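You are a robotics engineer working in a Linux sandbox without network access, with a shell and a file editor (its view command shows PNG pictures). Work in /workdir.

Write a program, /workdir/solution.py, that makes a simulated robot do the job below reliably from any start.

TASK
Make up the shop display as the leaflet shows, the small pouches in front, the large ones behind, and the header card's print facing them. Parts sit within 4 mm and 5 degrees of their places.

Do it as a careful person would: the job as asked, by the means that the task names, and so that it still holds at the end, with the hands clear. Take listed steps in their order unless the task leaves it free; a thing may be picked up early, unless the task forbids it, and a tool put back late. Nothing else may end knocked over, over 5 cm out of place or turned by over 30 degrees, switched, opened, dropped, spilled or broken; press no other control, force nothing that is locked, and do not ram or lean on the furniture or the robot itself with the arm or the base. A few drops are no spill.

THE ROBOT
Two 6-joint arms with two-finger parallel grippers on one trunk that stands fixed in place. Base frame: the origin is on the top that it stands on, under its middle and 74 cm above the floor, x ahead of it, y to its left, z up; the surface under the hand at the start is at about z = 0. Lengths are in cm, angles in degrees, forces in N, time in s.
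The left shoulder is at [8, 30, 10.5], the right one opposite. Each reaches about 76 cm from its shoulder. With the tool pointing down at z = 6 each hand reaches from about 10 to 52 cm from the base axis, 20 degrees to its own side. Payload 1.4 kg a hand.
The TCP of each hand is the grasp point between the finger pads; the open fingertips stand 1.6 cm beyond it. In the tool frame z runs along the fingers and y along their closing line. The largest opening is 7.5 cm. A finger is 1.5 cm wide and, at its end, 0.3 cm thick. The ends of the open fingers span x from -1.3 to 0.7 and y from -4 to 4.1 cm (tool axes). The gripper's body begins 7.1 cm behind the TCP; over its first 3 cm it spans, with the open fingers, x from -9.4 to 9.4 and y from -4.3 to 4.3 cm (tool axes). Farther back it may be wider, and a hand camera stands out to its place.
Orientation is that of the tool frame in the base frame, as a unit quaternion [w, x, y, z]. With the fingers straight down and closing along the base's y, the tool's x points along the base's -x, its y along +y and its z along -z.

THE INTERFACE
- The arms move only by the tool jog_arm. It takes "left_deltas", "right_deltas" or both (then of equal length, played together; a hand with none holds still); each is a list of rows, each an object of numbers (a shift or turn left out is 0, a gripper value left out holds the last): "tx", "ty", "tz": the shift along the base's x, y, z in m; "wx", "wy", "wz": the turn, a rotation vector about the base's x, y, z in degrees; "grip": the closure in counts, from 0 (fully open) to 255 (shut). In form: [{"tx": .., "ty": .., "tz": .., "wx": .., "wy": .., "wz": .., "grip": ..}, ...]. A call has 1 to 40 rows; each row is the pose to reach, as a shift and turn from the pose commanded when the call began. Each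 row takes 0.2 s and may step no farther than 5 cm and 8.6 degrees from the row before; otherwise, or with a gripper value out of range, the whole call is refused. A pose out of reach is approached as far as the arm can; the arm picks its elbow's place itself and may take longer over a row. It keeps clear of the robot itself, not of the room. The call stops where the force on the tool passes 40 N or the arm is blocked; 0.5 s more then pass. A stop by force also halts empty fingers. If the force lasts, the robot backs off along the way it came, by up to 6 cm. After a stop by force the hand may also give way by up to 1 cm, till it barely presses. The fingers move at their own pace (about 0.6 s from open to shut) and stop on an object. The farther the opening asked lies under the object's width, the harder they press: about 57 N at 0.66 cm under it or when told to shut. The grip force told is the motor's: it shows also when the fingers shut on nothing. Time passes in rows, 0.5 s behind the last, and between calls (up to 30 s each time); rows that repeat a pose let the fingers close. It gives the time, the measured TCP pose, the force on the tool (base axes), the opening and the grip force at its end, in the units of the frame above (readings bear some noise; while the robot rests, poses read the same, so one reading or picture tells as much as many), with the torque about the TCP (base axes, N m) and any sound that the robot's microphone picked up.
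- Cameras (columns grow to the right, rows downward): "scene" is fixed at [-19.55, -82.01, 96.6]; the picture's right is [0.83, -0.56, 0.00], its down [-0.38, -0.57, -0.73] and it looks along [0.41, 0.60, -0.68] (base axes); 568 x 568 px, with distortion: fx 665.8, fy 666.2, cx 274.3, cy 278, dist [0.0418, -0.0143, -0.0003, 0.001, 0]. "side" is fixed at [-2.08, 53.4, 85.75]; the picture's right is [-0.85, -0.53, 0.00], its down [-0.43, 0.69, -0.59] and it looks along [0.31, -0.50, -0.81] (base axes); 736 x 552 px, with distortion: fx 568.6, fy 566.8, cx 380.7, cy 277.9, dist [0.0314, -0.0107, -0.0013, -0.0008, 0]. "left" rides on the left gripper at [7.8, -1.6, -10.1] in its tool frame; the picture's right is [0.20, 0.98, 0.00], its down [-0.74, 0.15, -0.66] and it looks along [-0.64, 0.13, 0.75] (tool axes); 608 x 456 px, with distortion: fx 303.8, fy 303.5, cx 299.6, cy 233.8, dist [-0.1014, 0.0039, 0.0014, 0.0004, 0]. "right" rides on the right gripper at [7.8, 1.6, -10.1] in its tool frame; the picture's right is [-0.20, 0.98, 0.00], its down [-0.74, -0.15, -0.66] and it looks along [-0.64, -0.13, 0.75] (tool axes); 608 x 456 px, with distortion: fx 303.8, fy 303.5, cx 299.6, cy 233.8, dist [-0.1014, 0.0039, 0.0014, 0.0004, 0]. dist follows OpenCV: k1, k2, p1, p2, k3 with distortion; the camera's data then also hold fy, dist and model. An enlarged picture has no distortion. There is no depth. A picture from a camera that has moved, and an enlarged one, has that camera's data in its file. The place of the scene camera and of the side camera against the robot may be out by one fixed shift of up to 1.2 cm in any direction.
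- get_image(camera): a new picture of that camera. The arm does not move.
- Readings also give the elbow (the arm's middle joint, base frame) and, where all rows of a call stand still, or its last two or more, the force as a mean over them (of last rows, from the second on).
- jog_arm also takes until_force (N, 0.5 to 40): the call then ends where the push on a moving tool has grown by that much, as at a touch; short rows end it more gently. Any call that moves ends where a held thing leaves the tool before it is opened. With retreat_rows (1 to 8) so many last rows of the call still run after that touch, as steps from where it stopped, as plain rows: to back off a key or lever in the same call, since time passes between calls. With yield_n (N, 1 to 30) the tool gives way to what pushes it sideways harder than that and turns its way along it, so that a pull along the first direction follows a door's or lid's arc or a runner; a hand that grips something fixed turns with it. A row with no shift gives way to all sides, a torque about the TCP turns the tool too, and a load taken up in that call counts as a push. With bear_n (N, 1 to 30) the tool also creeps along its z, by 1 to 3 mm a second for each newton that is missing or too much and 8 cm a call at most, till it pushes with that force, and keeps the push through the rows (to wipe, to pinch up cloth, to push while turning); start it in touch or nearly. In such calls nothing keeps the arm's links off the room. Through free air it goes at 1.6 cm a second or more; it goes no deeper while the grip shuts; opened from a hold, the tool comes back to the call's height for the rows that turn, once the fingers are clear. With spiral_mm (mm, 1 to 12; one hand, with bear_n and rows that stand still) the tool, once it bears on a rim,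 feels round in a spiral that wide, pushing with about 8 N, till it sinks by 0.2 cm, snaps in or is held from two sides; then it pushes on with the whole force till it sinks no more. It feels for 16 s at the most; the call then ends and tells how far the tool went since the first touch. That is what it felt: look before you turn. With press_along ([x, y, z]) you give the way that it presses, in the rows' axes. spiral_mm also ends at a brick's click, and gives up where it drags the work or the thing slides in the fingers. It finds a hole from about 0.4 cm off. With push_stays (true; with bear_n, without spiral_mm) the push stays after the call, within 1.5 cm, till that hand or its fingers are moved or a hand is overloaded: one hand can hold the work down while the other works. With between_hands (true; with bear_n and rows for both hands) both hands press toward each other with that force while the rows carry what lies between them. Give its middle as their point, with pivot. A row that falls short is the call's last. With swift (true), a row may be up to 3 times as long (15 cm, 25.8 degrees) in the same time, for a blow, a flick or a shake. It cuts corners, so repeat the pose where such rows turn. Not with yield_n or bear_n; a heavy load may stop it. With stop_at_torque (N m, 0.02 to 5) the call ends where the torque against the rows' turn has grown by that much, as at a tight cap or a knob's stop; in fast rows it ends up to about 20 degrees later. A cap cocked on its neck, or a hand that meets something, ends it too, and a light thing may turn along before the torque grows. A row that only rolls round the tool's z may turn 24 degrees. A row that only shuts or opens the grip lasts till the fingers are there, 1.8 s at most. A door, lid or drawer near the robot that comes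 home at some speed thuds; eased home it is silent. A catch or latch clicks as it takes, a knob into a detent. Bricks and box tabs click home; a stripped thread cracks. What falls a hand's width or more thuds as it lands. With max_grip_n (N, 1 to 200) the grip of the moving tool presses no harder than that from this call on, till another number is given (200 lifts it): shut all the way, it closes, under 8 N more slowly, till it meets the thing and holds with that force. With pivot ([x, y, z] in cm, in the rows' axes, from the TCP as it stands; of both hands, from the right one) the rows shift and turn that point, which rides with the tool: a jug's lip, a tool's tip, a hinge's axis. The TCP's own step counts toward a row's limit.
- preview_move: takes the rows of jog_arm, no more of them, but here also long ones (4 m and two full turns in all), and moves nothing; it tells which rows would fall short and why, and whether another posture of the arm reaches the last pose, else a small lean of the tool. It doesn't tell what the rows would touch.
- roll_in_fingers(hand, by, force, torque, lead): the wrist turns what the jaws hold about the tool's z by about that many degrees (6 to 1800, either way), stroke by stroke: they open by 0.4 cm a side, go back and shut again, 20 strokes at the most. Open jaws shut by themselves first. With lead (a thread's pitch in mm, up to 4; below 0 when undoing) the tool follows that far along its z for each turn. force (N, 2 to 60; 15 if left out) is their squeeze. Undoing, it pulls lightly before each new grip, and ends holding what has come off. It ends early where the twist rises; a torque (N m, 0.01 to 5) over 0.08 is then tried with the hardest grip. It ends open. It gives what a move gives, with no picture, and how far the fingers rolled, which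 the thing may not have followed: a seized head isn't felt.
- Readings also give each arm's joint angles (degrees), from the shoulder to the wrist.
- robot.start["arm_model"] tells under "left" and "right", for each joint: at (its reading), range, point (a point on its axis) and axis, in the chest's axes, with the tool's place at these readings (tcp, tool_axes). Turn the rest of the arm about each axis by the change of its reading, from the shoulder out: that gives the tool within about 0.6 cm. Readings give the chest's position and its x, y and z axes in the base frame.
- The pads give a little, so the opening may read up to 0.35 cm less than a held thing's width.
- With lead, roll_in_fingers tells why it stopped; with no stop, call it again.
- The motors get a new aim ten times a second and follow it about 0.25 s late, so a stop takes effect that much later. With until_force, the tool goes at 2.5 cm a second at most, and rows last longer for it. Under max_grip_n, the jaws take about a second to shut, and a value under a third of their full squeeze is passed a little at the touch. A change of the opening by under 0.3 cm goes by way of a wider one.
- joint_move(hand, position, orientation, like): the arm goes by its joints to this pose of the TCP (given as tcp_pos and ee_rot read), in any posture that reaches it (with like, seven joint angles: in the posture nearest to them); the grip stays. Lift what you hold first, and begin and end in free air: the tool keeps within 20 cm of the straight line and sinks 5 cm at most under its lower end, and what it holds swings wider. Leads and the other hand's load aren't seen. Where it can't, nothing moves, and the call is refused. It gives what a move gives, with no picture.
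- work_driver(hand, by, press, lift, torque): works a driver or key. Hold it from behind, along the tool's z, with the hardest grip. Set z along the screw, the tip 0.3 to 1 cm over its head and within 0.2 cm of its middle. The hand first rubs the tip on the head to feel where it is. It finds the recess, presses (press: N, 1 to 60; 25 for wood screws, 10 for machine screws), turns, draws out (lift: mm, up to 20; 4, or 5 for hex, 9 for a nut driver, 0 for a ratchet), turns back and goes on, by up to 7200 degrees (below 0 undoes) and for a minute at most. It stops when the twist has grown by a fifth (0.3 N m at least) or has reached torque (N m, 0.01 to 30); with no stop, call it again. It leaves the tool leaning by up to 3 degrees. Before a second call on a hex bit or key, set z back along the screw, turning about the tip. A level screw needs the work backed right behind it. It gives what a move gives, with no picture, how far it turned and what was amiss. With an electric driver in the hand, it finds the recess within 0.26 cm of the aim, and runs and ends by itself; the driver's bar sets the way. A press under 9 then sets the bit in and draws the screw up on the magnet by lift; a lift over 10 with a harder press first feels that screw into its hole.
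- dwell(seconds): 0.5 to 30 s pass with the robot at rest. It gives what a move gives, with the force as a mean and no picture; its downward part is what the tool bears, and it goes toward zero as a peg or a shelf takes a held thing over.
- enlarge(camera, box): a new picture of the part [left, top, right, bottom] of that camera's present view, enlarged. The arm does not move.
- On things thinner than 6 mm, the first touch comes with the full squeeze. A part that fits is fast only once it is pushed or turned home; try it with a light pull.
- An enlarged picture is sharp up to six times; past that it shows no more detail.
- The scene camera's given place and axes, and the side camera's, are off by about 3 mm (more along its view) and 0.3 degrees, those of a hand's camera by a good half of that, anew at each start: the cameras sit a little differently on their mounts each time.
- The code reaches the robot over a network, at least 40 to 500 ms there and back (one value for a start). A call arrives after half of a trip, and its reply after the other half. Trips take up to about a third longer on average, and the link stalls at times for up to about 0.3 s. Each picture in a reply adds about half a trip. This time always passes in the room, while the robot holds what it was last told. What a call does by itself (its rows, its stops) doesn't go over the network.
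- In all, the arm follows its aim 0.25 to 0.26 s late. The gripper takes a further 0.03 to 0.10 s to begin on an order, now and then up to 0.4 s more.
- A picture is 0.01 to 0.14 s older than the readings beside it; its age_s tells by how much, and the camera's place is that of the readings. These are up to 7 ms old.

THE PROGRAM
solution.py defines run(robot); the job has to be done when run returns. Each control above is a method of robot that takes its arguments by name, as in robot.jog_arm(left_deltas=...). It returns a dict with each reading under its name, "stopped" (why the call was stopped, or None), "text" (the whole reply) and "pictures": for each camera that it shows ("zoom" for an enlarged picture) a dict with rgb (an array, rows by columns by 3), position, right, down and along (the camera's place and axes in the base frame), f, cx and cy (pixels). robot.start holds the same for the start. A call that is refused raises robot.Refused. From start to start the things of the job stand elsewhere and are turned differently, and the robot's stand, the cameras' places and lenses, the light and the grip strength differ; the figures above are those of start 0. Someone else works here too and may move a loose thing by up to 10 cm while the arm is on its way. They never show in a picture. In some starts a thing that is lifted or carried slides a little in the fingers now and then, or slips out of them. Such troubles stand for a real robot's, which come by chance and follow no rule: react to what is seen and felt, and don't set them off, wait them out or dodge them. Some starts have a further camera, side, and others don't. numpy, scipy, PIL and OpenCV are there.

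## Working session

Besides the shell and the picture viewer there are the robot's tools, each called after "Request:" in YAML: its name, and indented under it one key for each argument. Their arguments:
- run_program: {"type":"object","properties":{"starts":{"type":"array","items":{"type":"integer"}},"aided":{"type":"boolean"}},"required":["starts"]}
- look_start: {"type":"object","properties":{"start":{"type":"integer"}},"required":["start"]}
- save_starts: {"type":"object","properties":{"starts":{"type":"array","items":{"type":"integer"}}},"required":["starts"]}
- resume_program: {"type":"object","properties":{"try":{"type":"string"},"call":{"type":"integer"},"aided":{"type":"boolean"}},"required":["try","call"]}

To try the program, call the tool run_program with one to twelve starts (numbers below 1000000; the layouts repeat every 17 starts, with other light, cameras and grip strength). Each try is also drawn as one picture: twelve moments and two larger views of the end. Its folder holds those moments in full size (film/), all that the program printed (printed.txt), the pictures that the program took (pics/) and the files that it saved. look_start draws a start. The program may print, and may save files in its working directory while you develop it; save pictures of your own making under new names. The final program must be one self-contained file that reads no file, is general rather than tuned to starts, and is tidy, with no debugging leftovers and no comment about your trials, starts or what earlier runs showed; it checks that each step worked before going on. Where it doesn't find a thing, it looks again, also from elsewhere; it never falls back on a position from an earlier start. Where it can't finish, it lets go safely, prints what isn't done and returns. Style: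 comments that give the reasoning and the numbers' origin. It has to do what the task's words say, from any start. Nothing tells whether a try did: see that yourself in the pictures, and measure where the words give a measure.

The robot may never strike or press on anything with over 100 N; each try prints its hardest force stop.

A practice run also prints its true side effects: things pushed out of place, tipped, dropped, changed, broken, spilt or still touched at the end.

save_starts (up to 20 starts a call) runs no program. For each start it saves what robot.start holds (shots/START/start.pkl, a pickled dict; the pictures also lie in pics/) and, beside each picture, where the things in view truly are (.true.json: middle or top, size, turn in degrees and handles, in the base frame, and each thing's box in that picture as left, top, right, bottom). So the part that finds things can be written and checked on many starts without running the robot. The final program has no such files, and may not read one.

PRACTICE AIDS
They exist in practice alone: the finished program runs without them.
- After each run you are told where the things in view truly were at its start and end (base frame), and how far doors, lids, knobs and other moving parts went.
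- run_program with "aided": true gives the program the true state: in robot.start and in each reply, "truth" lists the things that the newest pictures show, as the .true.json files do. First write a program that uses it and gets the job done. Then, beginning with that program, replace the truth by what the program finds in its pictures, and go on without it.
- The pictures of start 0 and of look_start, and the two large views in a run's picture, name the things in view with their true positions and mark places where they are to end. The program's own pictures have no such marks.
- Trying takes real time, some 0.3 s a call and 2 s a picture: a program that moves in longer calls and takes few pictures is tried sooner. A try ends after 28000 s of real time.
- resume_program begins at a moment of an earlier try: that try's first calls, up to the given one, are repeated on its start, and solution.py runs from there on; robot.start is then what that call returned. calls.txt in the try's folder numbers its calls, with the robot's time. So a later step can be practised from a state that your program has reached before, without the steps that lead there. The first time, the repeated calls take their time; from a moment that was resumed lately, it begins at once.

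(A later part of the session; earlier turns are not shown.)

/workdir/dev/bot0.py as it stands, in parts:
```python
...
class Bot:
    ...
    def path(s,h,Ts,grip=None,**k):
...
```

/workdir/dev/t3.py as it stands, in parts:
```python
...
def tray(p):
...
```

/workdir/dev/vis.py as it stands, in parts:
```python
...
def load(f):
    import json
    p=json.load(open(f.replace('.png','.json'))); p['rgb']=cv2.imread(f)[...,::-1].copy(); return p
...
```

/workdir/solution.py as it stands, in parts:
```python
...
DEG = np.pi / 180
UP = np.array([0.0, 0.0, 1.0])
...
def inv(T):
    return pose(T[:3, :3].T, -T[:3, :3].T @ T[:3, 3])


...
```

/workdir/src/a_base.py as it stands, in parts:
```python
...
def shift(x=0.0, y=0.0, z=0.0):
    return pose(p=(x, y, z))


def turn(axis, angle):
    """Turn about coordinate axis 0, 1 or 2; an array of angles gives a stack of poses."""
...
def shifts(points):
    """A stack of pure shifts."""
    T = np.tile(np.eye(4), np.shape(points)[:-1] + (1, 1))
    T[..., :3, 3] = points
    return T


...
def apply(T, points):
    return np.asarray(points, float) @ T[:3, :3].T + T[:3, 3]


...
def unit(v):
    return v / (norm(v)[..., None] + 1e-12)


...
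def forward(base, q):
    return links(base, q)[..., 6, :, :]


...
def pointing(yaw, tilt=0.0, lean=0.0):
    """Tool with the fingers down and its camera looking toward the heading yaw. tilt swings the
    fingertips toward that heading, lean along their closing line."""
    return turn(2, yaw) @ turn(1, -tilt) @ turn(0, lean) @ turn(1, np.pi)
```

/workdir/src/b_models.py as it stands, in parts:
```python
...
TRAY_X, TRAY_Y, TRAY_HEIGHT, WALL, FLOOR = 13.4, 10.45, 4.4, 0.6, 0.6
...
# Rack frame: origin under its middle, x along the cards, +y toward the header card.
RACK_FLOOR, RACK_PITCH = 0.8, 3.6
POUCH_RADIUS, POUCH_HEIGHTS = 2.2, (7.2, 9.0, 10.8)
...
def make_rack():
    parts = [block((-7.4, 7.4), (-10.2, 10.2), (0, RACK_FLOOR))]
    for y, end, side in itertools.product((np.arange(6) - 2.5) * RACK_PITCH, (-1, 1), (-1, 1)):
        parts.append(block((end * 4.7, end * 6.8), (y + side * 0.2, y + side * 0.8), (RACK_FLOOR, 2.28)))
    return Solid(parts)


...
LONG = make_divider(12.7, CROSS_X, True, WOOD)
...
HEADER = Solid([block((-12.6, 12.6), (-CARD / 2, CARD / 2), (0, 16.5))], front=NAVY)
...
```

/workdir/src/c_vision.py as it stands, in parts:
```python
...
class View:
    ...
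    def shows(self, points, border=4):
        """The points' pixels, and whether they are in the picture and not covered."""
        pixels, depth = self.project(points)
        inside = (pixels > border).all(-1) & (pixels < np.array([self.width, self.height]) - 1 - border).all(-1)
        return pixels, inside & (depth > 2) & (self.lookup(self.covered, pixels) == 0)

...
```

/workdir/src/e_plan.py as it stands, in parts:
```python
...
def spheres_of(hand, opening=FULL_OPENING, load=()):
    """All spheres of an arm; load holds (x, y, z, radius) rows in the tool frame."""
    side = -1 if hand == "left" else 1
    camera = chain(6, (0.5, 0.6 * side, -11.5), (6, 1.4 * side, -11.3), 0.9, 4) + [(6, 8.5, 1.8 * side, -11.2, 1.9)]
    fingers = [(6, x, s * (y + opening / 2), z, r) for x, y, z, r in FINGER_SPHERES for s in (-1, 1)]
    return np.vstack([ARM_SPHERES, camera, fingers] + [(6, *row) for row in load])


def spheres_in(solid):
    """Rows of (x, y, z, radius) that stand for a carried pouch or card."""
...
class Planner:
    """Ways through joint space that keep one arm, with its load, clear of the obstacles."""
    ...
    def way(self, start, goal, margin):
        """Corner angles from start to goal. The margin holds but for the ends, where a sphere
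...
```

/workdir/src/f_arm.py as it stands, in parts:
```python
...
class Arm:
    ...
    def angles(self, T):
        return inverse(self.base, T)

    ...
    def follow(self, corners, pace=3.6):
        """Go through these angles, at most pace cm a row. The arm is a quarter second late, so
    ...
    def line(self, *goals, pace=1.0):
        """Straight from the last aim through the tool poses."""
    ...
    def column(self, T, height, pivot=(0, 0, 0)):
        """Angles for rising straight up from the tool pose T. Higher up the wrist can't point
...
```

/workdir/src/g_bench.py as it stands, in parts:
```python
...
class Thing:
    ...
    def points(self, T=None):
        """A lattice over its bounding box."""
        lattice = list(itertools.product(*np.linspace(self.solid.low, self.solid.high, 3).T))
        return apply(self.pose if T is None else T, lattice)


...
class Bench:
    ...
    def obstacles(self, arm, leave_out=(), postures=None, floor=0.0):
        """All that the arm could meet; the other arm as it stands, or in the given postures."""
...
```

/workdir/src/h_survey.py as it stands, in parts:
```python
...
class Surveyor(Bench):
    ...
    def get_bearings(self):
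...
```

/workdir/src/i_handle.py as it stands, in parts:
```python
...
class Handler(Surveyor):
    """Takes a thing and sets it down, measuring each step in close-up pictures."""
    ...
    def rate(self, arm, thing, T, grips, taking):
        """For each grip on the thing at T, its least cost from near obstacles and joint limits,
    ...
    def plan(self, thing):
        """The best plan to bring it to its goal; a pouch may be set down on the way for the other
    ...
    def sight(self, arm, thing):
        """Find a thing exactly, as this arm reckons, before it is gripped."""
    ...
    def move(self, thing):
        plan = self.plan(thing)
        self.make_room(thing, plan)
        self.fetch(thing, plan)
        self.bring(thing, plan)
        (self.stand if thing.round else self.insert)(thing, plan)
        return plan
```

```bash
cd /workdir && cat src/h_survey.py src/i_handle.py
```

```text
# ----------------------------------------------------------------------- finding it all

TABLE_PLACES = {"tray": grid((12, 56), (-24, 42), 2), "rack": grid((10, 72), (-20, 66), 2),
                "leaflet": grid((36, 76), (-24, 50), 2.5), "pouch": grid((0, 68), (-52, 36), 1.2)}
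WORK_AREA = grid((10, 60), (-40, 60), 5) + 3 * UP
# A pouch in clear view of one camera gains 60 to 125.
SEEN_POUCH = 35


class Surveyor(Bench):
    """Finds the things in the fixed cameras' pictures, and with the hands' where those don't do."""

    def get_bearings(self):
        views = [self.cover(View(self.robot.start["pictures"][name])) for name in self.lenses]
        self.locate_leaflet(views)
        # A hand may start right beside things, so it first goes straight up.
        for arm in self.arms:
            arm.follow(arm.column(arm.pose, 26 - arm.pose[2, 3]), 2.0)
        views = self.overview()
        self.locate_leaflet(views)
        self.locate_tray(views)
        self.locate_rack(views)
        self.locate_pouches(views)
        for arm in self.arms:
            self.calibrate(arm)
        self.complete(views)

    def overview(self, points=WORK_AREA, before=()):
        """Fixed pictures with the arms out of the way, most of all of what was hidden before."""
        weights = 0.15 ** sum(view.shows(points)[1] for view in before)
        for arm in self.arms:
            self.park(arm, points, weights)
        return self.fixed_views()

    def locate_leaflet(self, views):
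        _, T = find_leaflet(views, TABLE_PLACES["leaflet"], [])
        fitted, fit = best_fitting(views, [T], [(LEAFLET, np.eye(4))], [], spread((0.8, 0.8, 0.6), (0.4, 0.4, 1.5)))
        self.leaflet.put(fitted if fit.good else T)

    def locate_tray(self, views):
        """The tray fixes the frame of all else: the cameras are put where it shows them to be."""
        group = self.group(self.tray)
        contents = [(TRAY, np.eye(4))] + [(thing.solid, thing.local) for thing in group[1:]]
        for _ in range(3):
            survey, others = Survey(views), self.but(group)
            T, _ = find_tray(survey, survey.layer(others), TABLE_PLACES["tray"], contents, others)
            zooms = self.fixed_views(self.tray.points(T)) or views
            T, fit = best_fitting(zooms, [T, T @ turn(2, np.pi)], contents, others, spread(0.7, (0.4, 0.4, 1.5)))
            if fit.good and fit.expected > 300:
                break
            views += self.overview(before=views)
        if not fit.good:
            raise Trouble("the tray can't be found")
        self.tray.put(T)
        for zoom in zooms:
            self.register(zoom, spread(1.0, 0.3))
            zoom.lens.T = zoom.T
        for view in views:
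            view.T = view.lens.T

    def locate_rack(self, views):
        group, survey = self.group(self.rack), Survey(views)
        contents = [(RACK, np.eye(4))] + [(card.solid, card.local) for card in group[1:]]
        others = self.but(group)
        T, fit = find_rack(survey, survey.layer(others), TABLE_PLACES["rack"], contents, others)
        self.rack.local = T if fit.good else None

    def locate_pouches(self, views):
        """Those outside the tray. One that shows too little is put down as not found."""
        loose, survey = [pouch for pouch in self.pouches if pouch.carrier is None], Survey(views)
        found = find_pouches(survey, survey.layer(self.but(loose)), TABLE_PLACES["pouch"], [pouch.solid for pouch in loose])
        for pouch, (gain, place) in zip(loose, found):
            pouch.local = shift(*place) if gain > SEEN_POUCH else None

    def complete(self, views):
        """Look with the hands for what is still missing, where the pictures so far showed least."""
        points = grid((4, 68), (-48, 64), 4) + 3 * UP
        points = points[self.obstacles(self.arms[0], postures=[]).distance(points) > 1]
        tried = np.ones(len(points))
        for _ in range(6):
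            # The pouches stand together, and the rack is to the left of the tray.
            if not self.rack.known:
                locate, near, far = self.locate_rack, [self.tray.pose[:3, 3] + (5, 30, 0)], 25
            elif not all(pouch.known for pouch in self.pouches):
                locate, near, far = self.locate_pouches, [thing.pose[:3, 3] for thing in [self.tray] + self.pouches if thing.known], 8
            else:
                return
            need = (tried * np.exp(-norm(points[:, None] - near).min(1) / far)
                    * 0.3 ** sum(in_sight(view, points, self.but(())) for view in views))
            patches = norm(points[:, None] - points) < 11
            patch = patches[(patches @ need).argmax()]
            tried[patch] *= 0.3
            arm = self.arms[int(points[patch, 1].mean() < 0)]
            self.travel(arm, self.viewpoint(arm, points[patch], (), (28, 42)), 3, TALLEST["pouch"])
            views.append(self.look(arm))
            locate(views)

    def calibrate(self, arm):
        """Learn the arm's errors from looks at the tray, each from where the model is least sure."""
        def news(q, view):
            J = arm.sensitivity(q - arm.errors[:6])
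            return np.linalg.slogdet(np.eye(6) + np.linalg.solve(2 * arm.REST, J @ arm.doubt @ J.T))[1]

        arm.sightings = []
        arm.calibrate()
        for _ in range(12):
            q = self.viewpoint(arm, apply(self.tray.pose, RIM), [self.tray], merit=news)
            self.travel(arm, q, 3 if arm.sightings else 4.5, TALLEST["pouch"])
            view = self.look(arm)
            J = arm.sensitivity(arm.reading)
            self.register(view, 2.5 * J @ arm.doubt @ J.T + 4 * arm.REST)
            fit = self.register(view, 9 * arm.REST)
            if fit.good:
                arm.sightings.append((arm.reading, view.T, fit.information))
                arm.calibrate()
            if len(arm.sightings) == 6:
                return self.park(arm, WORK_AREA)
        raise Trouble(f"the {arm.hand} hand's camera doesn't find the tray")
# ------------------------------------------------------------------- picking and placing

# grip: the tool in the thing's frame. before, after: turns of the thing that leave it looking the
# same, where it is taken and where it is left. place: a spot on the table, or None for its goal.
Plan = namedtuple("Plan", "cost arm grip before after place")
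TIPS = np.array([(0, 0, 1.6), (0, 0, -1.6)])
DEPTH = TRAY_HEIGHT - FLOOR


def grips_of(thing):
    """Ways to hold it, and what speaks against each: a long lever and a slanting tool."""
    top = thing.solid.high[2]
    if thing.round:
        # The pads then lie on the band, where the pouch is a plain cylinder.
        rows = [(0, top - 2.0, 0, tilt) for tilt in (-10, 0, 8, 16, 24, 32, 40)]
    elif thing.solid is HEADER:
        rows = [(x, top - 1.2, yaw, tilt) for x in range(-9, 10, 3) for yaw in (0, 180) for tilt in range(-45, 61, 15)]
        rows += [(side * 11.2, z, yaw, tilt) for side in (-1, 1) for z in (9, 11, 13, 15) for yaw in (0, 180) for tilt in range(-90, 91, 15)]
    else:
        # Between the slots, and 2.2 cm deep.
        rows = [(x, top - 0.6, yaw, tilt) for x in ((-9.5, -3.2, 3.2, 9.5) if thing.solid is LONG else (-6.2, -0.8, 0, 0.8, 6.2))
                for yaw in (0, 180) for tilt in range(-24, 49, 8)]
    x, z, yaw, tilt = np.array(rows, float).T
    grips = shifts(np.c_[x, 0 * x, z]) @ pointing(yaw * DEG, tilt * DEG)
    costs = (tilt / (60 if thing.solid is HEADER else 25)) ** 2 + (x / 9) ** 2
    if not thing.round:
        # The gripper's body begins 6.3 cm behind the TCP; the card has to stay before it.
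        local = np.array([apply(inv(grip), spheres_in(thing.solid)[:, :3]) for grip in grips])
        costs[((local[..., 2] < -5) & (np.abs(local[..., 0]) < 12)).any(1)] = np.inf
    return grips[np.isfinite(costs)], costs[np.isfinite(costs)]


def turns_of(thing, taking):
    """A pouch may face any way and a divider either way. In the rack's loose slots a card can be
    leaned a little, which gets the gripper's body past the header."""
    if thing.round:
        return yaws(0, 360, 15)
    if taking:
        return turn(0, np.array([0, -2.5, 2.5, -5, 5]) * DEG)
    return yaws(0, 1 if thing.solid is HEADER else 360, 180)


def backing(thing, tools):
    """The tool poses from which the open hand comes to these, and to which it goes back."""
    if thing.solid is HEADER:
        return tools @ shift(z=-5.5)
    # Over a pouch the fingertips are then higher than any other pouch.
    height = np.maximum(13.3 - tools[..., 2, 3], 4.8) if thing.round else np.full(tools.shape[:-2], 5.5)
    return shifts(height[..., None] * UP) @ tools


def gape(thing, taking):
    """The fingers' opening round it."""
    return (6.8 if taking else 5.8) if thing.round else (2.2 if taking else 1.5)


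class Handler(Surveyor):
    """Takes a thing and sets it down, measuring each step in close-up pictures."""

    # Choosing how

    def rate(self, arm, thing, T, grips, taking):
        """For each grip on the thing at T, its least cost from near obstacles and joint limits,
        and the turn that gives it."""
        turns = turns_of(thing, taking)
        tools = (T @ turns)[:, None] @ grips
        backed = backing(thing, tools)
        q = arm.angles(np.stack([tools, (tools + backed) / 2, backed, shift(z=2.5 if taking else DEPTH + 1.3) @ tools]))
        room, costs = arm.room(q).min(0), np.full(tools.shape[:2], np.inf)
        within = room > 3 * DEG
        if within.any():
            spheres = spheres_of(arm.hand, gape(thing, taking))
            clearance = Planner(arm, spheres, self.obstacles(arm, [thing], postures=[])).clearance(q[:3, within]).min(0)
            costs[within] = (np.where(clearance > 0.1, 1.5 * np.maximum(1.5 - clearance, 0) ** 2, np.inf)
                             + np.maximum(1.5 - room[within] / (8 * DEG), 0) ** 2)
        if taking and not thing.round:
            costs += (turns[:, 2, 1, None] / (8 * DEG)) ** 2
        return costs.min(0), turns[costs.argmin(0)]

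    def plan(self, thing):
        """The best plan to bring it to its goal; a pouch may be set down on the way for the other
        hand, or for another grip."""
        grips, costs = grips_of(thing)
        takes = {arm: self.rate(arm, thing, thing.pose, grips, True) for arm in self.arms}
        leaves = {arm: self.rate(arm, thing, self.tray.pose @ thing.goal, grips, False) for arm in self.arms}

        def best(arm, take, leave, place=None):
            total = costs + take[0] + leave[0]
            return Plan(total.min(), arm, *(part[total.argmin()] for part in (grips, take[1], leave[1])), place)

        plans = [best(arm, takes[arm], leaves[arm]) for arm in self.arms]
        if thing.round and min(plan.cost for plan in plans) > 3.5:
            first, second = (min(self.arms, key=lambda arm: (costs + rates[arm][0]).min()) for rates in (takes, leaves))
            for place in self.free_spots(thing, first, second):
                there = best(first, takes[first], self.rate(first, thing, place, grips, False), place)
                onward = best(second, self.rate(second, thing, place, grips, True), leaves[second])
                plans.append(there._replace(cost=there.cost + onward.cost + 1.5))
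        plan = min(plans, key=lambda plan: plan.cost)
        if not np.isfinite(plan.cost):
            raise Trouble(f"no hand can bring the {thing.name} to its place")
        return plan

    def free_spots(self, thing, *arms):
        """Spots in good reach of the arms, between things that are known to stand on the table."""
        standing = [other.pose[:2, 3] for other in self.things if other.known] + [arm.base[:2, 3] for arm in self.arms]
        hull, spots = ConvexHull(standing).equations, grid((10, 50), (-36, 36), 2)
        spots = spots[(spots[:, :2] @ hull[:, :2].T + hull[:, 2] < 0).all(1) & (norm(spots - thing.pose[:3, 3]) > 5)]
        room = self.obstacles(arms[0], [thing], postures=[]).distance(spots + 4.5 * UP)
        reach = np.max([np.abs(norm(spots[:, :2] - arm.base[:2, 3]) - 31) for arm in arms], 0)
        costs, chosen = np.where(room > 4.2, reach, np.inf), []
        while len(chosen) < 8 and np.isfinite(costs.min()):
            chosen.append(spots[costs.argmin()])
            costs[norm(spots - chosen[-1]) < 3.5] = np.inf
        return shifts(np.reshape(chosen, (-1, 3)))

    def target(self, thing, plan):
        return (self.tray.pose @ thing.goal if plan.place is None else plan.place) @ plan.after

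    def make_room(self, thing, plan):
        """The other hand keeps out of the way; when a card is to go in, it watches from the side."""
        arm, watcher, T = plan.arm, self.other(plan.arm), self.target(thing, plan)
        tools = np.array([thing.pose @ plan.before @ plan.grip, T @ plan.grip])
        postures = [*arm.angles(backing(thing, tools)), *arm.angles(tools), arm.angles(shift(z=DEPTH + 0.6) @ tools[1])]
        if thing.round:
            way = np.vstack([np.linspace(postures[0], postures[1], 4), postures])
            if self.planner(watcher, postures=way).clearance(watcher.q) < 2.5:
                self.park(watcher, thing.points(T), postures=way)
            return

        def broadside(_, view):
            return (0.2 + abs(unit(view.eye - T[:3, 3]) @ T[:3, 1])) / norm(view.eye - T[:3, 3])

        points = np.vstack([thing.points(shift(z=DEPTH + 0.6) @ T)[::3], apply(self.tray.pose, RIM)])
        q = self.viewpoint(watcher, points, self.group(self.tray), (26, 48), broadside, postures)
        if norm(q - watcher.q) > 0:
            self.travel(watcher, q, 2.5)

    # Measuring

    def sight(self, arm, thing):
        """Find a thing exactly, as this arm reckons, before it is gripped."""
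        view = self.look(arm)
        carrier = thing.carrier
        if carrier is not None and not self.follow_up([view], carrier, spread((1.0, 1.0, 0.4), (0.6, 0.6, 2.5))).good:
            raise Moved(f"the {carrier.name} isn't where it was")
        T, others = thing.pose, self.but([thing])
        if thing.round:
            T, colour = shift(*T[:2, 3], 0) if carrier is None else T, thing.solid.materials[0]
            fits = {height: Fit([view], [(make_pouch(height, colour), T)], others, T[:3, 3], spread((0.9, 0.9, 0.3), (0.8, 0.8, 0)))
                    for height in POUCH_HEIGHTS}
            fit = fits[thing.solid.high[2]]
            if not fit.good or fit.share < max(other.share for other in fits.values()) - 0.05:
                raise Moved(f"the {thing.name} isn't where it was")
        else:
            fit = Fit([view], [(thing.solid, T)], others, T[:3, 3], spread((0.3, 0.05, 0.05), (1.0, 0.1, 0.2), T))
        if fit.good:
            thing.put(fit.M @ T, carrier)

    def views_of_tray(self, arm, thing, watched):
        """Pictures whose cameras are all placed by the tray, as this arm reckons it."""
        view = self.look(arm)
        views = [view] if self.follow_up([view], self.tray, spread((0.6, 0.6, 0.3), (0.5, 0.5, 1.2))).good else []
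        if watched or not views:
            for view in [self.look(self.other(arm))] + self.fixed_views(np.vstack([self.tray.points(), thing.points()])):
                R = np.eye(6)
                R[:3, 3:] = np.cross(np.eye(3), view.eye - self.tray.pose[:3, 3]).T
                if self.register(view, R @ spread(0.5, 0.6) @ R.T).good:
                    views.append(view)
        if not views:
            raise Moved("the tray isn't where it was")
        return views

    def measure(self, arm, thing, views):
        """Find how the thing lies in the fingers. The pads fix its plane; within that it can slip."""
        T, tool = thing.pose, arm.pose
        fit = Fit(views, [(thing.solid, T)], self.but([thing]), tool[:3, 3], spread((0.5, 0.25, 0.5), (0.8, 3, 0.6), tool))
        if not fit.good:
            raise Trouble(f"the {thing.name} isn't seen in the fingers")
        thing.put(fit.M @ T, arm)

    # Moving things

    def fetch(self, thing, plan):
        arm = plan.arm
        arm.grip(gape(thing, True))
        self.travel(arm, arm.angles(backing(thing, thing.pose @ plan.before @ plan.grip)))
        self.sight(arm, thing)
        tool = thing.pose @ plan.before @ plan.grip
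        backed = backing(thing, tool)
        arm.line(backed, between(tool, backed, 1.0)[2], pace=1.5)
        arm.settle(TIPS, 0.2, 2)
        arm.line(tool)
        arm.settle(TIPS, 0.15, 2)
        arm.grip(0)
        if thing.round and not 3.7 < arm.opening < 4.8:
            raise Trouble(f"the fingers missed the {thing.name}")
        thing.carrier, thing.local = arm, inv(plan.grip)
        arm.follow(arm.column(forward(arm.base, arm.aim), 5.0 if thing.round else 6.0, thing.local[:3, 3]), 1.5)

    def bring(self, thing, plan):
        """Carry it to a centimetre over the tray's rim."""
        arm = plan.arm
        hover = shift(z=DEPTH + 1.0) @ self.target(thing, plan) @ inv(thing.local)
        column = arm.column(hover, 2.0, thing.local[:3, 3])
        self.travel(arm, column[-1])
        arm.follow(column[::-1], 1.0)

    def let_go(self, thing, carrier):
        arm = thing.carrier
        thing.put(thing.pose, carrier)
        arm.relax()
        arm.grip(gape(thing, False))
        arm.line(backing(thing, forward(arm.base, arm.aim)), pace=1.5)

    def stand(self, pouch, plan):
        arm = plan.arm

        def lower(height, tolerance):
            arm.line(shift(z=height) @ self.target(pouch, plan) @ inv(pouch.local))
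            arm.settle([pouch.local[:3, 3]], tolerance)

        def remeasure():
            self.measure(arm, pouch, self.views_of_tray(arm, pouch, False) if plan.place is None else [self.look(arm)])

        remeasure()
        lower(DEPTH + 0.7, 0.25)
        lower(0.45, 0.12)
        if plan.place is None:
            remeasure()
            lower(0.3, 0.1)
        arm.line(shift(z=-0.5) @ forward(arm.base, arm.aim), pace=0.4)
        self.let_go(pouch, self.tray if plan.place is None else None)

    def insert(self, card, plan):
        """A card is only 2 mm shorter than its place. So one end goes in first, a little inside
        its wall, and slides up to that; the other end is then sure to clear its own."""
        arm, half = plan.arm, card.solid.high[0]
        play = 0.2 if card.solid is HEADER else 0.1

        def tool(end, height, inside, rise):
            lean = shift(end * (half + play - inside), 0, height) @ turn(1, end * rise / (2 * half)) @ shift(-end * half)
            return self.target(card, plan) @ lean @ inv(card.local)

        def go(*where, tolerance=0.12, tries=3):
            arm.line(tool(end, *where), pace=0.6)
            arm.settle(apply(card.local, [(-half, 0, 0), (half, 0, 0)]), tolerance, tries)

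        end = max((-1, 1), key=lambda end: arm.room(arm.angles(tool(end, DEPTH + 0.6, 0.28, 1.0))))
        self.measure(arm, card, self.views_of_tray(arm, card, True))
        go(DEPTH + 0.6, 0.28, 1.0, tries=4)
        self.measure(arm, card, self.views_of_tray(arm, card, True))
        go(DEPTH + 0.25, 0.28, 1.0, tries=4)
        go(DEPTH - 0.6, 0.28, 1.0, tries=2)
        go(DEPTH - 0.6, -0.12, 1.0, tries=3)
        go(DEPTH - 1.2, -0.12, 0.0, tries=2)
        go(0.3, play, 0.0, tries=1)
        go(-0.3, play, 0.0, tries=0)
        self.measure(arm, card, self.views_of_tray(arm, card, True))
        self.let_go(card, self.tray)

    def move(self, thing):
        plan = self.plan(thing)
        self.make_room(thing, plan)
        self.fetch(thing, plan)
        self.bring(thing, plan)
        (self.stand if thing.round else self.insert)(thing, plan)
        return plan
```

```bash
cd /workdir && cat build.py dev/lib.py dev/dry.py dev/g1.py dev/g3.py; cat shots/0/pics/*scene*.true.json | head -c 2500; ls runs
```

```text
import sys,glob
parts=[open(f).read().strip('\n') for f in sorted(glob.glob('/workdir/src/*.py'))]+[open(f).read() for f in sys.argv[2:]]
open(sys.argv[1],'w').write('\n\n\n'.join(parts)+'\n')
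import os
os.environ['OMP_NUM_THREADS']='1'; os.environ['OPENBLAS_NUM_THREADS']='1'
import glob,pickle,json,time,sys
sys.path.insert(0,'/workdir')
for f in sorted(glob.glob('/workdir/src/*.py')): exec(compile(open(f).read(),f,'exec'))
from w.mont import mont
np.set_printoptions(precision=3,suppress=True,linewidth=200)
def loadpic(f):
    p=json.load(open(f.replace('.png','.json'))); p['rgb']=cv2.imread(f)[...,::-1].copy(); return p
def rT(r,h): return pose(Rotation.from_quat(np.roll(r[h+'_ee_rot'],-1)).as_matrix(),r[h+'_tcp_pos'])
def draw(view,targets,others=(),k=1):
    im=view.rgb[...,::-1].copy(); im[view.covered>0]=im[view.covered>0]*.7+(70,0,0)
    im=cv2.resize(im,None,fx=k,fy=k,interpolation=cv2.INTER_CUBIC); e=Edges(view,targets,others) if len(targets) else ()
    if len(e):
        r,ok=e.match(3)
        for p,a,b in zip(e.pixels,r,ok):
            cv2.circle(im,tuple(np.rint(((p+.5)*k-.5)*8).astype(int)),7,(0,255,0) if b and abs(a)<1 else (255,0,255),-1,cv2.LINE_AA,3)
    return im
def tpose(t): return planar(*t['centre'][:2],t['yaw']*DEG)
def true_things(tr):
    tray=tpose(tr[0]); rack=tpose(tr[3])@shift(0,1.8,0); col={v:k for k,v in COLOURS.items()}
    return tray,rack,[(make_pouch(t['size'][2],col[t['name'].split()[1]]),planar(*t['centre'][:2])) for t in tr[7:]]
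import pickle,sys,runpy,os
class Fake:
    def __init__(s,n): s.start=pickle.load(open(f'/workdir/shots/{n}/start.pkl','rb')); s.start['truth']=__import__('json').load(open(f'/workdir/shots/{n}/pics/000_scene.true.json'))['things']
    def __getattr__(s,name):
        def f(**k):
            r=dict(s.start); r['pictures']=dict(r['pictures'],zoom=r['pictures']['scene']); return r
        return f
os.chdir('/tmp'); runpy.run_path('/workdir/solution.py')['run'](Fake(sys.argv[1]))
exec(open('/workdir/dev/lib.py').read())
leaf=pickle.load(open('w/leaf.pkl','rb'))
class Fake:
    def __init__(s,n): s.start=pickle.load(open(f'/workdir/shots/{n}/start.pkl','rb'))
def setup(s):
    H=Handler(Fake(s)); tr=json.load(open(f'shots/{s}/pics/000_scene.true.json'))['things']; tray,rack,pouches=true_things(tr)
    H.tray.put(tray); H.rack.put(rack); H.leaflet.put(leaf[s])
    views=[H.cover(View(H.robot.start['pictures'][c])) for c in H.lenses]
    for p,(so,T) in zip(H.pouches,pouches): p.put(T)
    sv=Survey(views); rest=H.pouches[9:]
    for p,(g,x) in zip(rest,find_pouches(sv,sv.layer(H.but(rest)),TABLE_PLACES['pouch'],[p.solid for p in rest])):
        p.put(shift(*x))
        if g<20: print('weak',p.name,g,x)
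    return H
if __name__=='__main__':
  for s in map(int,sys.argv[1:]):
    H=setup(s); out=[]; t=time.time()
    for th in H.cards[3:5]+H.cards[:3]+H.pouches+H.cards[5:]:
        for k in range(3):
            try: p=H.plan(th)
            except Trouble as e: out.append('XXXX'); th.put(H.tray.pose@th.goal,H.tray); break
            tilt=np.arctan2(abs(p.grip[0,2]),-p.grip[2,2])/DEG
            out.append(f'{p.arm.hand[0].upper()}{tilt:.0f}:{p.cost:.1f}'+('>' if p.place is not None else '')+(f'({p.grip[0,3]:.0f},{p.grip[2,3]:.0f})' if th.solid is HEADER else ''))
            th.put(H.target(th,p),H.tray if p.place is None else None)
            if p.place is None: break
    print(s,' '.join(out),f'{time.time()-t:.0f}s')
src=open('/workdir/dev/g1.py').read().split("if __name__")[0]; exec(src)
rows=[(x,z,yaw,tilt) for x in (-11.4,-10,-8.5,-7,-5,-2.5,0,2.5,5,7,8.5,10,11.4) for z in (3,5,7,9,10.5,12,13.5,15.2) for yaw in (0,180) for tilt in range(-100,101,10)]
x,z,yaw,tilt=np.array(rows,float).T; G=shifts(np.c_[x,0*x,z])@pointing(yaw*DEG,tilt*DEG)
pts=np.array([(a,0,b) for a in np.linspace(-12.6,12.6,26) for b in np.linspace(0,16.5,17)])
loc=np.array([apply(inv(g),pts) for g in G]); X,Z=loc[...,0],loc[...,2]
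bad=(((Z<-5.3)&(X>-10.6)&(X<1.7))|((Z<-8.5)&(X>-10)&(X<11.5))).any(1); G=G[~bad]; print(len(G))
d=lambda g:f'({g[0,3]:.0f},{g[2,3]:.0f},{"+" if g[1,1]>0 else "-"},{np.arctan2(g[0,2],-g[2,2])/DEG:.0f})'
for s in map(int,sys.argv[1:]):
    H=setup(s); th=H.cards[5]
    for t in H.cards[:5]+H.pouches: t.put(H.tray.pose@t.goal,H.tray)
    out=[]
    for arm in H.arms:
        pl=Planner(arm,spheres_of(arm.hand,1.5),H.obstacles(arm,[th],postures=[]))
        def rm(T,leans,up):
            best=np.full(len(G),-99.)
            for l in leans:
                q=arm.angles(shift(z=up)@T@turn(0,l*DEG)@G); r=arm.room(q)/DEG; ok=r>-3
                if ok.any(): r[ok]=np.where(pl.clearance(q[ok])>.4,r[ok],-50)
                best=np.maximum(best,r)
            return best
        T=H.rack.pose@shift(0,9,.8)
        a=np.minimum(rm(T,(-4,0,4),0),rm(T,(-10,-5,0,5,10),1.8)); T=H.tray.pose@th.goal
        b=np.minimum(np.minimum(rm(T,(-1.5,1.5),0),rm(T,(-3.5,0,3.5),1.9)),rm(T,(-9,-4,0,4,9),4.6)); c=np.minimum(a,b)
        out.append(f'{arm.hand[0]} take {a.max():.0f}{d(G[a.argmax()])} leave {b.max():.0f}{d(G[b.argmax()])} both {c.max():.1f}{d(G[c.argmax()])} n{(c>2).sum()}')
    print(s,round(heading(H.tray.pose)/DEG),' | '.join(out))
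{"time_s": 0.0, "things": [{"name": "display tray", "centre": [33.4, 1.2, 2.2], "size": [26.8, 20.9, 4.4], "yaw": -5.0, "tilt": 0, "foot_top_z": [0.0, 4.4], "box": [178, 230, 317, 351]}, {"name": "short divider", "centre": [18.9, 31.1, 2.7], "size": [18.8, 0.3, 3.8], "yaw": -90.0, "tilt": 0, "foot_top_z": [0.8, 4.6], "box": [111, 205, 152, 263]}, {"name": "short divider", "centre": [22.5, 31.1, 2.7], "size": [18.8, 0.3, 3.8], "yaw": -90.0, "tilt": 0, "foot_top_z": [0.8, 4.6], "box": [125, 200, 167, 257]}, {"name": "short divider", "centre": [26.1, 31.1, 2.7], "size": [18.8, 0.3, 3.8], "yaw": -90.0, "tilt": 0, "foot_top_z": [0.8, 4.6], "box": [139, 195, 181, 251]}, {"name": "long divider", "centre": [29.7, 31.1, 2.7], "size": [25.4, 0.3, 3.8], "yaw": -90.0, "tilt": 0, "foot_top_z": [0.8, 4.6], "box": [146, 183, 203, 252]}, {"name": "long divider", "centre": [33.3, 31.2, 2.7], "size": [25.4, 0.3, 3.8], "yaw": -90.0, "tilt": 0, "foot_top_z": [0.8, 4.6], "box": [160, 178, 217, 247]}, {"name": "header card", "centre": [37.3, 31.2, 9.1], "size": [25.2, 0.3, 16.5], "yaw": -90.0, "tilt": 3, "foot_top_z": [0.8, 17.3], "box": [170, 126, 231, 240]}, {"name": "small blue pouch", "centre": [20.6, -36.2, 3.6], "size": [4.4, 4.4, 7.2], "yaw": -84.0, "tilt": 0, "foot_top_z": [0.0, 7.2], "box": [307, 424, 335, 466]}, {"name": "small orange pouch", "centre": [31.2, -25.9, 3.6], "size": [4.4, 4.4, 7.2], "yaw": -100.0, "tilt": 0, "foot_top_z": [0.0, 7.2], "box": [320, 355, 346, 394]}, {"name": "small red pouch", "centre": [14.1, -15.2, 3.6], "size": [4.4, 4.4, 7.2], "yaw": -110.0, "tilt": 0, "foot_top_z": [0.0, 7.2], "box": [206, 359, 232, 398]}, {"name": "small green pouch", "centre": [21.1, -17.5, 3.6], "size": [4.4, 4.4, 7.2], "yaw": -93.0, "tilt": 0, "foot_top_z": [0.0, 7.2]}, {"name":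 "medium blue pouch", "centre": [31.4, -36.8, 4.5], "size": [4.4, 4.4, 9.0], "yaw": -81.0, "tilt": 0, "foot_top_z": [0.0, 9.0], "box": [359, 389, 390, 437]}, {"name": "medium orange pouch", "centre": [32.8, -18.9, 4.5], "size": [4.4, 4.4, 9.0], "yaw": -77.0, "tilt": 0, "foot_top_z": [0.0, 9.0], "box": [304, 322, 330, 365]}, {"name": "medium red pouch", "centre": [43.9, -36.1, 4.5], "size": [4.4, 4.4, 9.0], "yaw": -74.0, "tilt": 0, "foot_top_z": [0.0, 9.0], "box": [411, 354, 442, 400]}, {"name": "medium green pouch", "centre": [40.7, -18.0, 4.5], "size": [4.4, 4.4, 9.0], "yaw": -87.0, "tilt": 0, "foot_top_z": [0.0, 9.0], "box": [334, 301, 360, 344]}, {"name": "large blue pouch", "centre": [38002_start16
003_start15
004_start16
005_start16
006_start16
007_start16
008_start16
009_start0
009_start1
009_start10
009_start12
009_start13
009_start14
009_start15
009_start2
009_start4
009_start7
009_start8
010_start0
010_start4
010_start8
011_start4
011_start8
```

View /workdir/start0/pics/000_side.png

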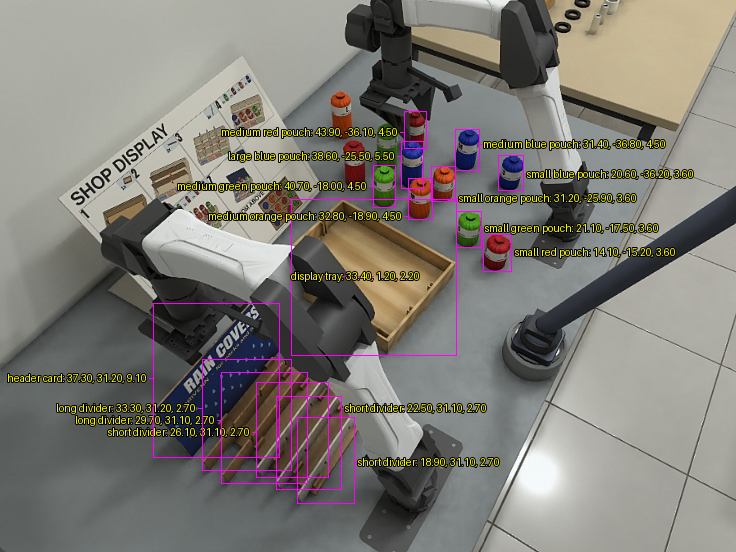

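```bash
cd /workdir && cp -r src w/src_bak1 && python - <<'E'
import re
s=open('src/i_handle.py').read()
a=s.index('# grip: the tool'); b=s.index('class Handler')
s=s[:a]+'''# grip: the tool in the thing's frame. before, after: its bearing (yaw, lean) where it is taken and
# where it is left. place: a spot on the table, or None for its goal.
Plan = namedtuple("Plan", "cost arm grip before after place")
TIPS = np.array([(0, 0, 1.6), (0, 0, -1.6)])
DEPTH = TRAY_HEIGHT - FLOOR


def grips_of(thing):
    """Ways to hold it, and what speaks against each: a long lever and a slanting tool."""
    top = thing.solid.high[2]
    if thing.round:
        # The pads then lie on the band, where the pouch is a plain cylinder.
        rows = [(0, top - 2.0, 0, tilt) for tilt in (-10, 0, 8, 16, 24, 32, 40)]
    elif thing.solid is HEADER:
        rows = itertools.product((-11.2, -10, -8.5, -7, -5, -2.5, 0, 2.5, 5, 7, 8.5, 10, 11.2),
                                 (5, 7, 9, 10.5, 12, 13.5, 15), (0, 180), range(-100, 101, 10))
    else:
        # Between the slots, and 2.2 cm deep.
        rows = itertools.product((-9.5, -3.2, 3.2, 9.5) if thing.solid is LONG else (-6.2, -0.8, 0, 0.8, 6.2),
                                 [top - 0.6], (0, 180), range(-24, 49, 8))
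    x, z, yaw, tilt = np.array(list(rows), float).T
    grips = shifts(np.c_[x, 0 * x, z]) @ pointing(yaw * DEG, tilt * DEG)
    costs = (tilt / (70 if thing.solid is HEADER else 25)) ** 2 + (x / 9) ** 2
    if not thing.round:
        # The card has to stay a centimetre before the gripper's body and the camera's bracket.
        local = np.array([apply(inv(grip), spheres_in(thing.solid)[:, :3]) for grip in grips])
        x, z = local[..., 0], local[..., 2]
        costs[((z < -5) & (x > -11) & (x < 2) | (z < -8.2) & (x > -11) & (x < 11.5)).any(1)] = np.inf
    return grips[np.isfinite(costs)], costs[np.isfinite(costs)]


def bearings(thing, taking):
    """A pouch may face any way and a divider either way. Cards may lean a little, which helps
    the wrist and gets the gripper's body past the header."""
    if thing.round:
        return np.array([(yaw, 0) for yaw in range(0, 360, 15)]) * DEG
    return np.array(list(itertools.product((0,) if taking or thing.solid is HEADER else (0, 180), (0, -3, 3, -9, 9)))) * DEG


def posed(T, bearing, height, depth):
    """A thing at T, turned to its bearing and raised. A slot of this depth has 1 mm of play, so a
    card can lean the more, the less of it is in."""
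    most = 0.1 / max(depth - height, 0.5)
    return shift(z=height) @ T @ turn(2, bearing[..., 0]) @ turn(0, np.clip(bearing[..., 1], -most, most))


def upright(thing):
    return thing.pose @ turn(0, -np.arcsin(thing.local[2, 1]))


def backing(arm, thing, tools):
    """The tool poses from which the open hand comes to these, and to which it goes back. They
    tilt outward where the wrist can't do otherwise."""
    if thing.solid is HEADER:
        backed = tools @ shift(z=-8)
    else:
        # Over a pouch the fingertips are then higher than any other pouch.
        height = np.maximum(13.3 - tools[..., 2, 3], 4.8) if thing.round else np.full(tools.shape[:-2], 5.5)
        backed = shifts(height[..., None] * UP) @ tools
    flat = backed.reshape(-1, 4, 4)
    step = Rotation.from_rotvec(5 * DEG * np.cross(unit((flat[:, :3, 3] - arm.base[:3, 3]) * (1, 1, 0)), UP)).as_matrix()
    for _ in range(5):
        short = arm.angles(flat)[:, 3] > arm.limits[3, 1] - 5 * DEG
        flat[short, :3, :3] = step[short] @ flat[short, :3, :3]
    return flat.reshape(backed.shape)


def gape(thing, taking):
    """The fingers' opening round it."""
    return (6.8, 5.8)[not taking] if thing.round else (4.5, 2.6)[not taking] if thing.solid is HEADER else (2.2, 1.5)[not taking]


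'''+s[b:]
a=s.index('    def rate(self'); b=s.index('    def plan(self')
s=s[:a]+'''    def rate(self, arm, thing, T, grips, taking):
        """For each grip on the thing at T, its least cost from near obstacles and joint limits,
        and the bearing that gives it."""
        choices, depth = bearings(thing, taking), RACK_DEPTH if taking else DEPTH
        low, middle, high = (posed(T, choices, height, depth)[:, None] @ grips for height in (0, depth / 2, depth + 1))
        backed = backing(arm, thing, low)
        q = arm.angles(np.stack([low, middle, high, backed]))
        room, costs = arm.room(q).min(0), np.full(low.shape[:2], np.inf)
        within = room > 2.5 * DEG
        if within.any():
            planner = Planner(arm, spheres_of(arm.hand, gape(thing, taking)), self.obstacles(arm, [thing], postures=[]))
            clearance = np.min([planner.clearance(part[within]) for part in (q[0], q[2], q[3], (q[0] + q[3]) / 2)], 0)
            costs[within] = (np.where(clearance > 0.1, 1.5 * np.maximum(1.5 - clearance, 0) ** 2, np.inf)
                             + np.maximum(1.5 - room[within] / (8 * DEG), 0) ** 2)
        costs += (choices[:, 1, None] / (9 * DEG)) ** 2
        return costs.min(0), choices[costs.argmin(0)]

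'''+s[b:]
s=s.replace("self.rate(arm, thing, thing.pose, grips, True)","self.rate(arm, thing, upright(thing), grips, True)")
s=s.replace('''    def target(self, thing, plan):
        return (self.tray.pose @ thing.goal if plan.place is None else plan.place) @ plan.after
''','''    def source(self, thing, plan, height=0.0):
        return posed(upright(thing), plan.before, height, RACK_DEPTH)

    def target(self, thing, plan, height=0.0):
        return posed(self.tray.pose @ thing.goal if plan.place is None else plan.place, plan.after, height, DEPTH)
''')
s=s.replace('''        tools = np.array([thing.pose @ plan.before @ plan.grip, T @ plan.grip])
        postures = [*arm.angles(backing(thing, tools)), *arm.angles(tools), arm.angles(shift(z=DEPTH + 0.6) @ tools[1])]
''','''        tools, hover = np.array([self.source(thing, plan), T]) @ plan.grip, self.target(thing, plan, DEPTH + 0.6)
        postures = arm.angles(np.array([*backing(arm, thing, tools), *tools, hover @ plan.grip]))
''')
s=s.replace("thing.points(shift(z=DEPTH + 0.6) @ T)[::3]","thing.points(hover)[::3]")
s=s.replace('''backing(thing, thing.pose @ plan.before @ plan.grip)))
        self.sight(arm, thing)
        tool = thing.pose @ plan.before @ plan.grip
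        backed = backing(thing, tool)''','''backing(arm, thing, self.source(thing, plan) @ plan.grip)))
        self.sight(arm, thing)
        tool, lifted = (self.source(thing, plan, height) @ plan.grip for height in (0, RACK_DEPTH + 1))
        backed = backing(arm, thing, tool)''')
s=s.replace('''        arm.follow(arm.column(forward(arm.base, arm.aim), 5.0 if thing.round else 6.0, thing.local[:3, 3]), 1.5)''','''        arm.line(lifted, pace=0.8)
        arm.follow(arm.column(lifted, 3.5, thing.local[:3, 3]), 1.5)''')
s=s.replace("hover = shift(z=DEPTH + 1.0) @ self.target(thing, plan) @ inv(thing.local)","hover = self.target(thing, plan, DEPTH + 1.0) @ inv(thing.local)")
s=s.replace("arm.line(backing(thing, forward(arm.base, arm.aim)), pace=1.5)","arm.line(backing(arm, thing, forward(arm.base, arm.aim)), pace=1.5)")
s=s.replace("arm.line(shift(z=height) @ self.target(pouch, plan) @ inv(pouch.local))","arm.line(self.target(pouch, plan, height) @ inv(pouch.local))")
s=s.replace('''            lean = shift(end * (half + play - inside), 0, height) @ turn(1, end * rise / (2 * half)) @ shift(-end * half)
            return self.target(card, plan) @ lean @ inv(card.local)''','''            slope = shift(end * (half + play - inside)) @ turn(1, end * rise / (2 * half)) @ shift(-end * half)
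            return self.target(card, plan, height) @ slope @ inv(card.local)''')
open('src/i_handle.py','w').write(s)
s=open('src/b_models.py').read()
s=s.replace("RACK_FLOOR, RACK_PITCH = 0.8, 3.6","RACK_FLOOR, RACK_DEPTH, RACK_PITCH = 0.8, 1.5, 3.6").replace("(RACK_FLOOR, 2.28)","(RACK_FLOOR, RACK_FLOOR + RACK_DEPTH)")
open('src/b_models.py','w').write(s)
s=open('src/h_survey.py').read()
s=s.replace('''        for view in views:
            view.T = view.lens.T
''','''        for view in views:
            view.T = view.lens.T
''').replace("weights = 0.15 ** sum(view.shows(points)[1] for view in before)","weights = 0.15 ** sum(view.shows(points)[1] for view in before)")
open('src/h_survey.py','w').write(s)
E
cat > src/j_job.py <<'E'
# --------------------------------------------------------------------------------- the job

def run(robot):
    bench = Handler(robot)
    bench.get_bearings()
    for thing in bench.cards[3:5] + bench.cards[:3] + bench.pouches + bench.cards[5:]:
        while bench.move(thing).place is not None:
            pass
E
(python dev/g1.py 0 1 2 3 4 5 6 7 8 > w/g1a.txt 2>&1 &) ; python dev/g1.py 9 10 11 12 13 14 15 16 > w/g1b.txt 2>&1; sleep 15; cat w/g1a.txt w/g1b.txt
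```

```text
9 L16:1.5 L0:3.4 L0:3.4 L0:3.0 L8:3.0 R0:1.8 R0:1.3 R8:1.8 R8:1.8 R8:0.1 R16:0.4 R16:0.4 R16:0.7 R16:0.4 R24:0.9 R24:0.9 R32:1.6 L20:0.6(0,12) 21s
10 L16:1.5 L0:3.4 L0:3.0 L0:3.0 L0:3.0 L10:1.9 R24:3.2 L0:1.4 L0:1.4 R24:0.9 R16:0.5 R16:0.5 R8:0.2 R24:0.9 R16:0.5 R8:0.3 R8:0.2 L20:1.4(0,12) 23s
11 L8:1.5 L0:3.3 L0:3.0 L0:3.0 L8:3.0 R10:2.0 R8:1.8 R0:1.4 R0:1.4 R16:0.8 R16:0.4 R8:0.2 R8:0.2 R32:1.6 R24:0.9 R16:0.4 R16:0.4 L20:1.3(0,12) 23s
12 L16:1.5 L0:3.4 L0:3.1 L0:3.0 L0:3.0 R24:2.8 R24:3.2 R16:2.3 R0:3.4> L0:1.4 R16:0.4 R16:0.5 R16:0.4 R10:0.3 R8:0.3 R24:0.9 R16:0.4 R32:1.7 L20:1.3(0,12) 21s
13 L8:1.4 L0:3.3 L0:3.0 L0:3.0 L0:3.0 L0:1.6 L0:1.7 L0:1.3 L0:1.4 L32:1.6 L8:0.1 R40:2.6 L8:0.1 L24:0.9 R40:7.3> L16:0.4 L24:0.9 L32:1.6 XXXX 18s
14 L0:1.1 L0:3.3 L0:3.0 L0:3.0 L0:3.0 L0:1.4 L0:1.6 L0:1.4 L0:1.4 R24:0.9 L0:0.0 L40:2.6 L8:0.2 L24:1.2 R32:3.2> L8:0.1 L24:0.9 L32:1.6 XXXX 19s
15 L8:1.4 L0:3.3 L0:3.0 L0:3.0 L0:3.0 L0:1.5 L0:2.3 L0:1.3 L0:1.3 L32:1.6 L0:0.1 R40:2.6 L8:0.1 L24:0.9 L8:0.1 L40:3.7 R40:2.6 L0:2.4(0,12) 17s
16 L8:1.4 L0:3.3 L0:3.0 L0:3.0 L0:3.0 R8:3.0> L0:1.3 L24:3.5 L0:1.3 L0:1.4 R40:2.6 L10:0.2 R16:0.9 R16:0.5 R32:1.6 R32:1.7 R24:1.0 R40:2.6 L20:1.2(0,12) 17s
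```

```bash
cd /workdir && sleep 10; cat w/g1a.txt; python - <<'E'
exec(open('/workdir/dev/lib.py').read())
for s in range(17):
    tr=json.load(open(f'shots/{s}/pics/000_scene.true.json'))['things']
    print(s,'tray',tr[0]['centre'][:2],tr[0]['yaw'],'header',tr[6]['centre'][:2],tr[6]['yaw'], os.path.exists(f'shots/{s}/pics/000_side.png'))
E
```

```text
0 L16:1.7 L0:3.3 L0:3.0 L8:3.0 L8:3.2 R8:1.4 R0:2.2 R0:1.7 R8:1.6 R8:0.1 R8:0.2 R16:0.4 R16:0.6 R16:0.4 R32:1.6 R24:0.9 R32:1.6 L20:0.8(0,12) 22s
1 L8:1.4 L0:3.3 L0:3.0 L0:3.0 L0:3.0 R16:2.3 R24:3.2 L0:1.6 L24:3.2 R10:0.2 L16:0.4 R24:0.9 L24:0.9 R8:0.2 R16:0.4 R24:0.9 R32:1.8 L20:0.6(-2,14) 21s
weak large green pouch 1.3178051710128784 [ 50.4 -10.9   0. ]
2 L8:1.4 L0:3.3 L0:3.0 L0:3.0 L0:3.0 L24:3.2 R24:3.2 L0:1.3 R0:1.8 R40:2.6 L10:0.4 R16:0.6 R16:0.4 L40:2.6 R40:2.6 R32:1.6 R24:0.9 L0:2.8(0,12) 21s
3 L8:1.3 L0:3.3 L0:3.0 L0:3.0 L0:3.0 R8:2.9> L0:1.3 R8:2.9> L0:1.3 L0:1.3 L0:1.5 R32:1.6 L10:0.2 R16:0.7 R16:0.5 R24:0.9 R40:2.6 R16:0.5 R16:0.5 L20:0.3(0,12) 24s
4 L8:1.4 L0:3.3 L0:3.0 L0:3.0 L0:3.0 L8:1.5 L16:2.3 L8:1.7 L8:1.9 L32:1.6 L0:0.1 R40:2.6 L8:0.4 L24:0.9 R40:2.6 L40:3.2 L24:0.9 L20:0.2(0,12) 17s
5 L8:1.4 L0:3.3 L0:3.0 L0:3.0 L8:3.0 R24:3.2 R16:2.4 R0:1.4 R0:1.5 R32:1.6 L24:0.9 R16:0.4 R8:0.4 R40:2.6 R32:1.6 R24:0.9 R16:0.5 L20:2.1(0,12) 20s
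6 L8:1.4 L0:3.3 L0:3.0 L0:3.0 L8:3.0 R10:2.0 R0:1.3 L0:1.3 R0:1.7 R24:0.9 R16:0.4 R10:0.2 R0:0.1 R32:1.6 R24:0.9 R16:0.4 R8:0.4 L20:1.6(0,12) 17s
7 L16:1.5 L32:4.3 L24:3.4 L16:3.9 L32:3.8 L0:1.5 L0:1.6 L0:1.5 L0:1.5 L0:0.1 L0:0.1 L8:0.1 L8:0.6 L8:0.1 L32:1.6 L16:0.4 L16:0.4 XXXX 15s
8 L16:1.5 L0:3.4 L0:3.0 L8:3.0 L8:3.1 R10:2.2 R0:1.3 R0:1.5 R0:1.4 R24:0.9 R16:0.4 R8:0.2 R0:0.1 R32:1.6 R32:1.6 R16:0.5 R16:0.4 L30:1.6(-2,14) 17s
0 tray [33.4, 1.2] -5.0 header [37.3, 31.2] -90.0 True
1 tray [30.4, 11.6] 92.0 header [37.8, 40.3] -88.0 True
2 tray [31.9, 12.6] -96.0 header [44.7, 47.7] -73.0 True
3 tray [31.7, 10.0] -175.0 header [37.6, 42.5] -93.0 True
4 tray [28.6, 23.7] 179.0 header [32.2, 50.8] -115.0 True
5 tray [33.9, 7.4] -87.0 header [35.8, 42.4] -74.0 True
6 tray [30.3, 2.8] -94.0 header [37.2, 32.4] -81.0 True
7 tray [36.0, 20.6] -47.0 header [66.4, 35.7] -142.0 True
8 tray [32.5, 0.8] -91.0 header [37.4, 35.0] -73.0 True
9 tray [30.8, 4.2] -7.0 header [34.4, 31.4] -88.0 True
10 tray [29.5, 5.8] -163.0 header [33.8, 41.9] -82.0 True
11 tray [30.9, 1.3] -86.0 header [37.2, 36.4] -74.0 True
12 tray [31.0, 1.7] 154.0 header [36.1, 33.3] -77.0 True
13 tray [38.2, 20.7] -89.0 header [27.9, 56.9] -58.0 True
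14 tray [27.7, 20.8] 9.0 header [31.1, 48.1] -111.0 True
15 tray [33.2, 22.5] -85.0 header [37.8, 54.9] -71.0 True
16 tray [31.8, 12.4] -166.0 header [45.5, 46.0] -83.0 True
```

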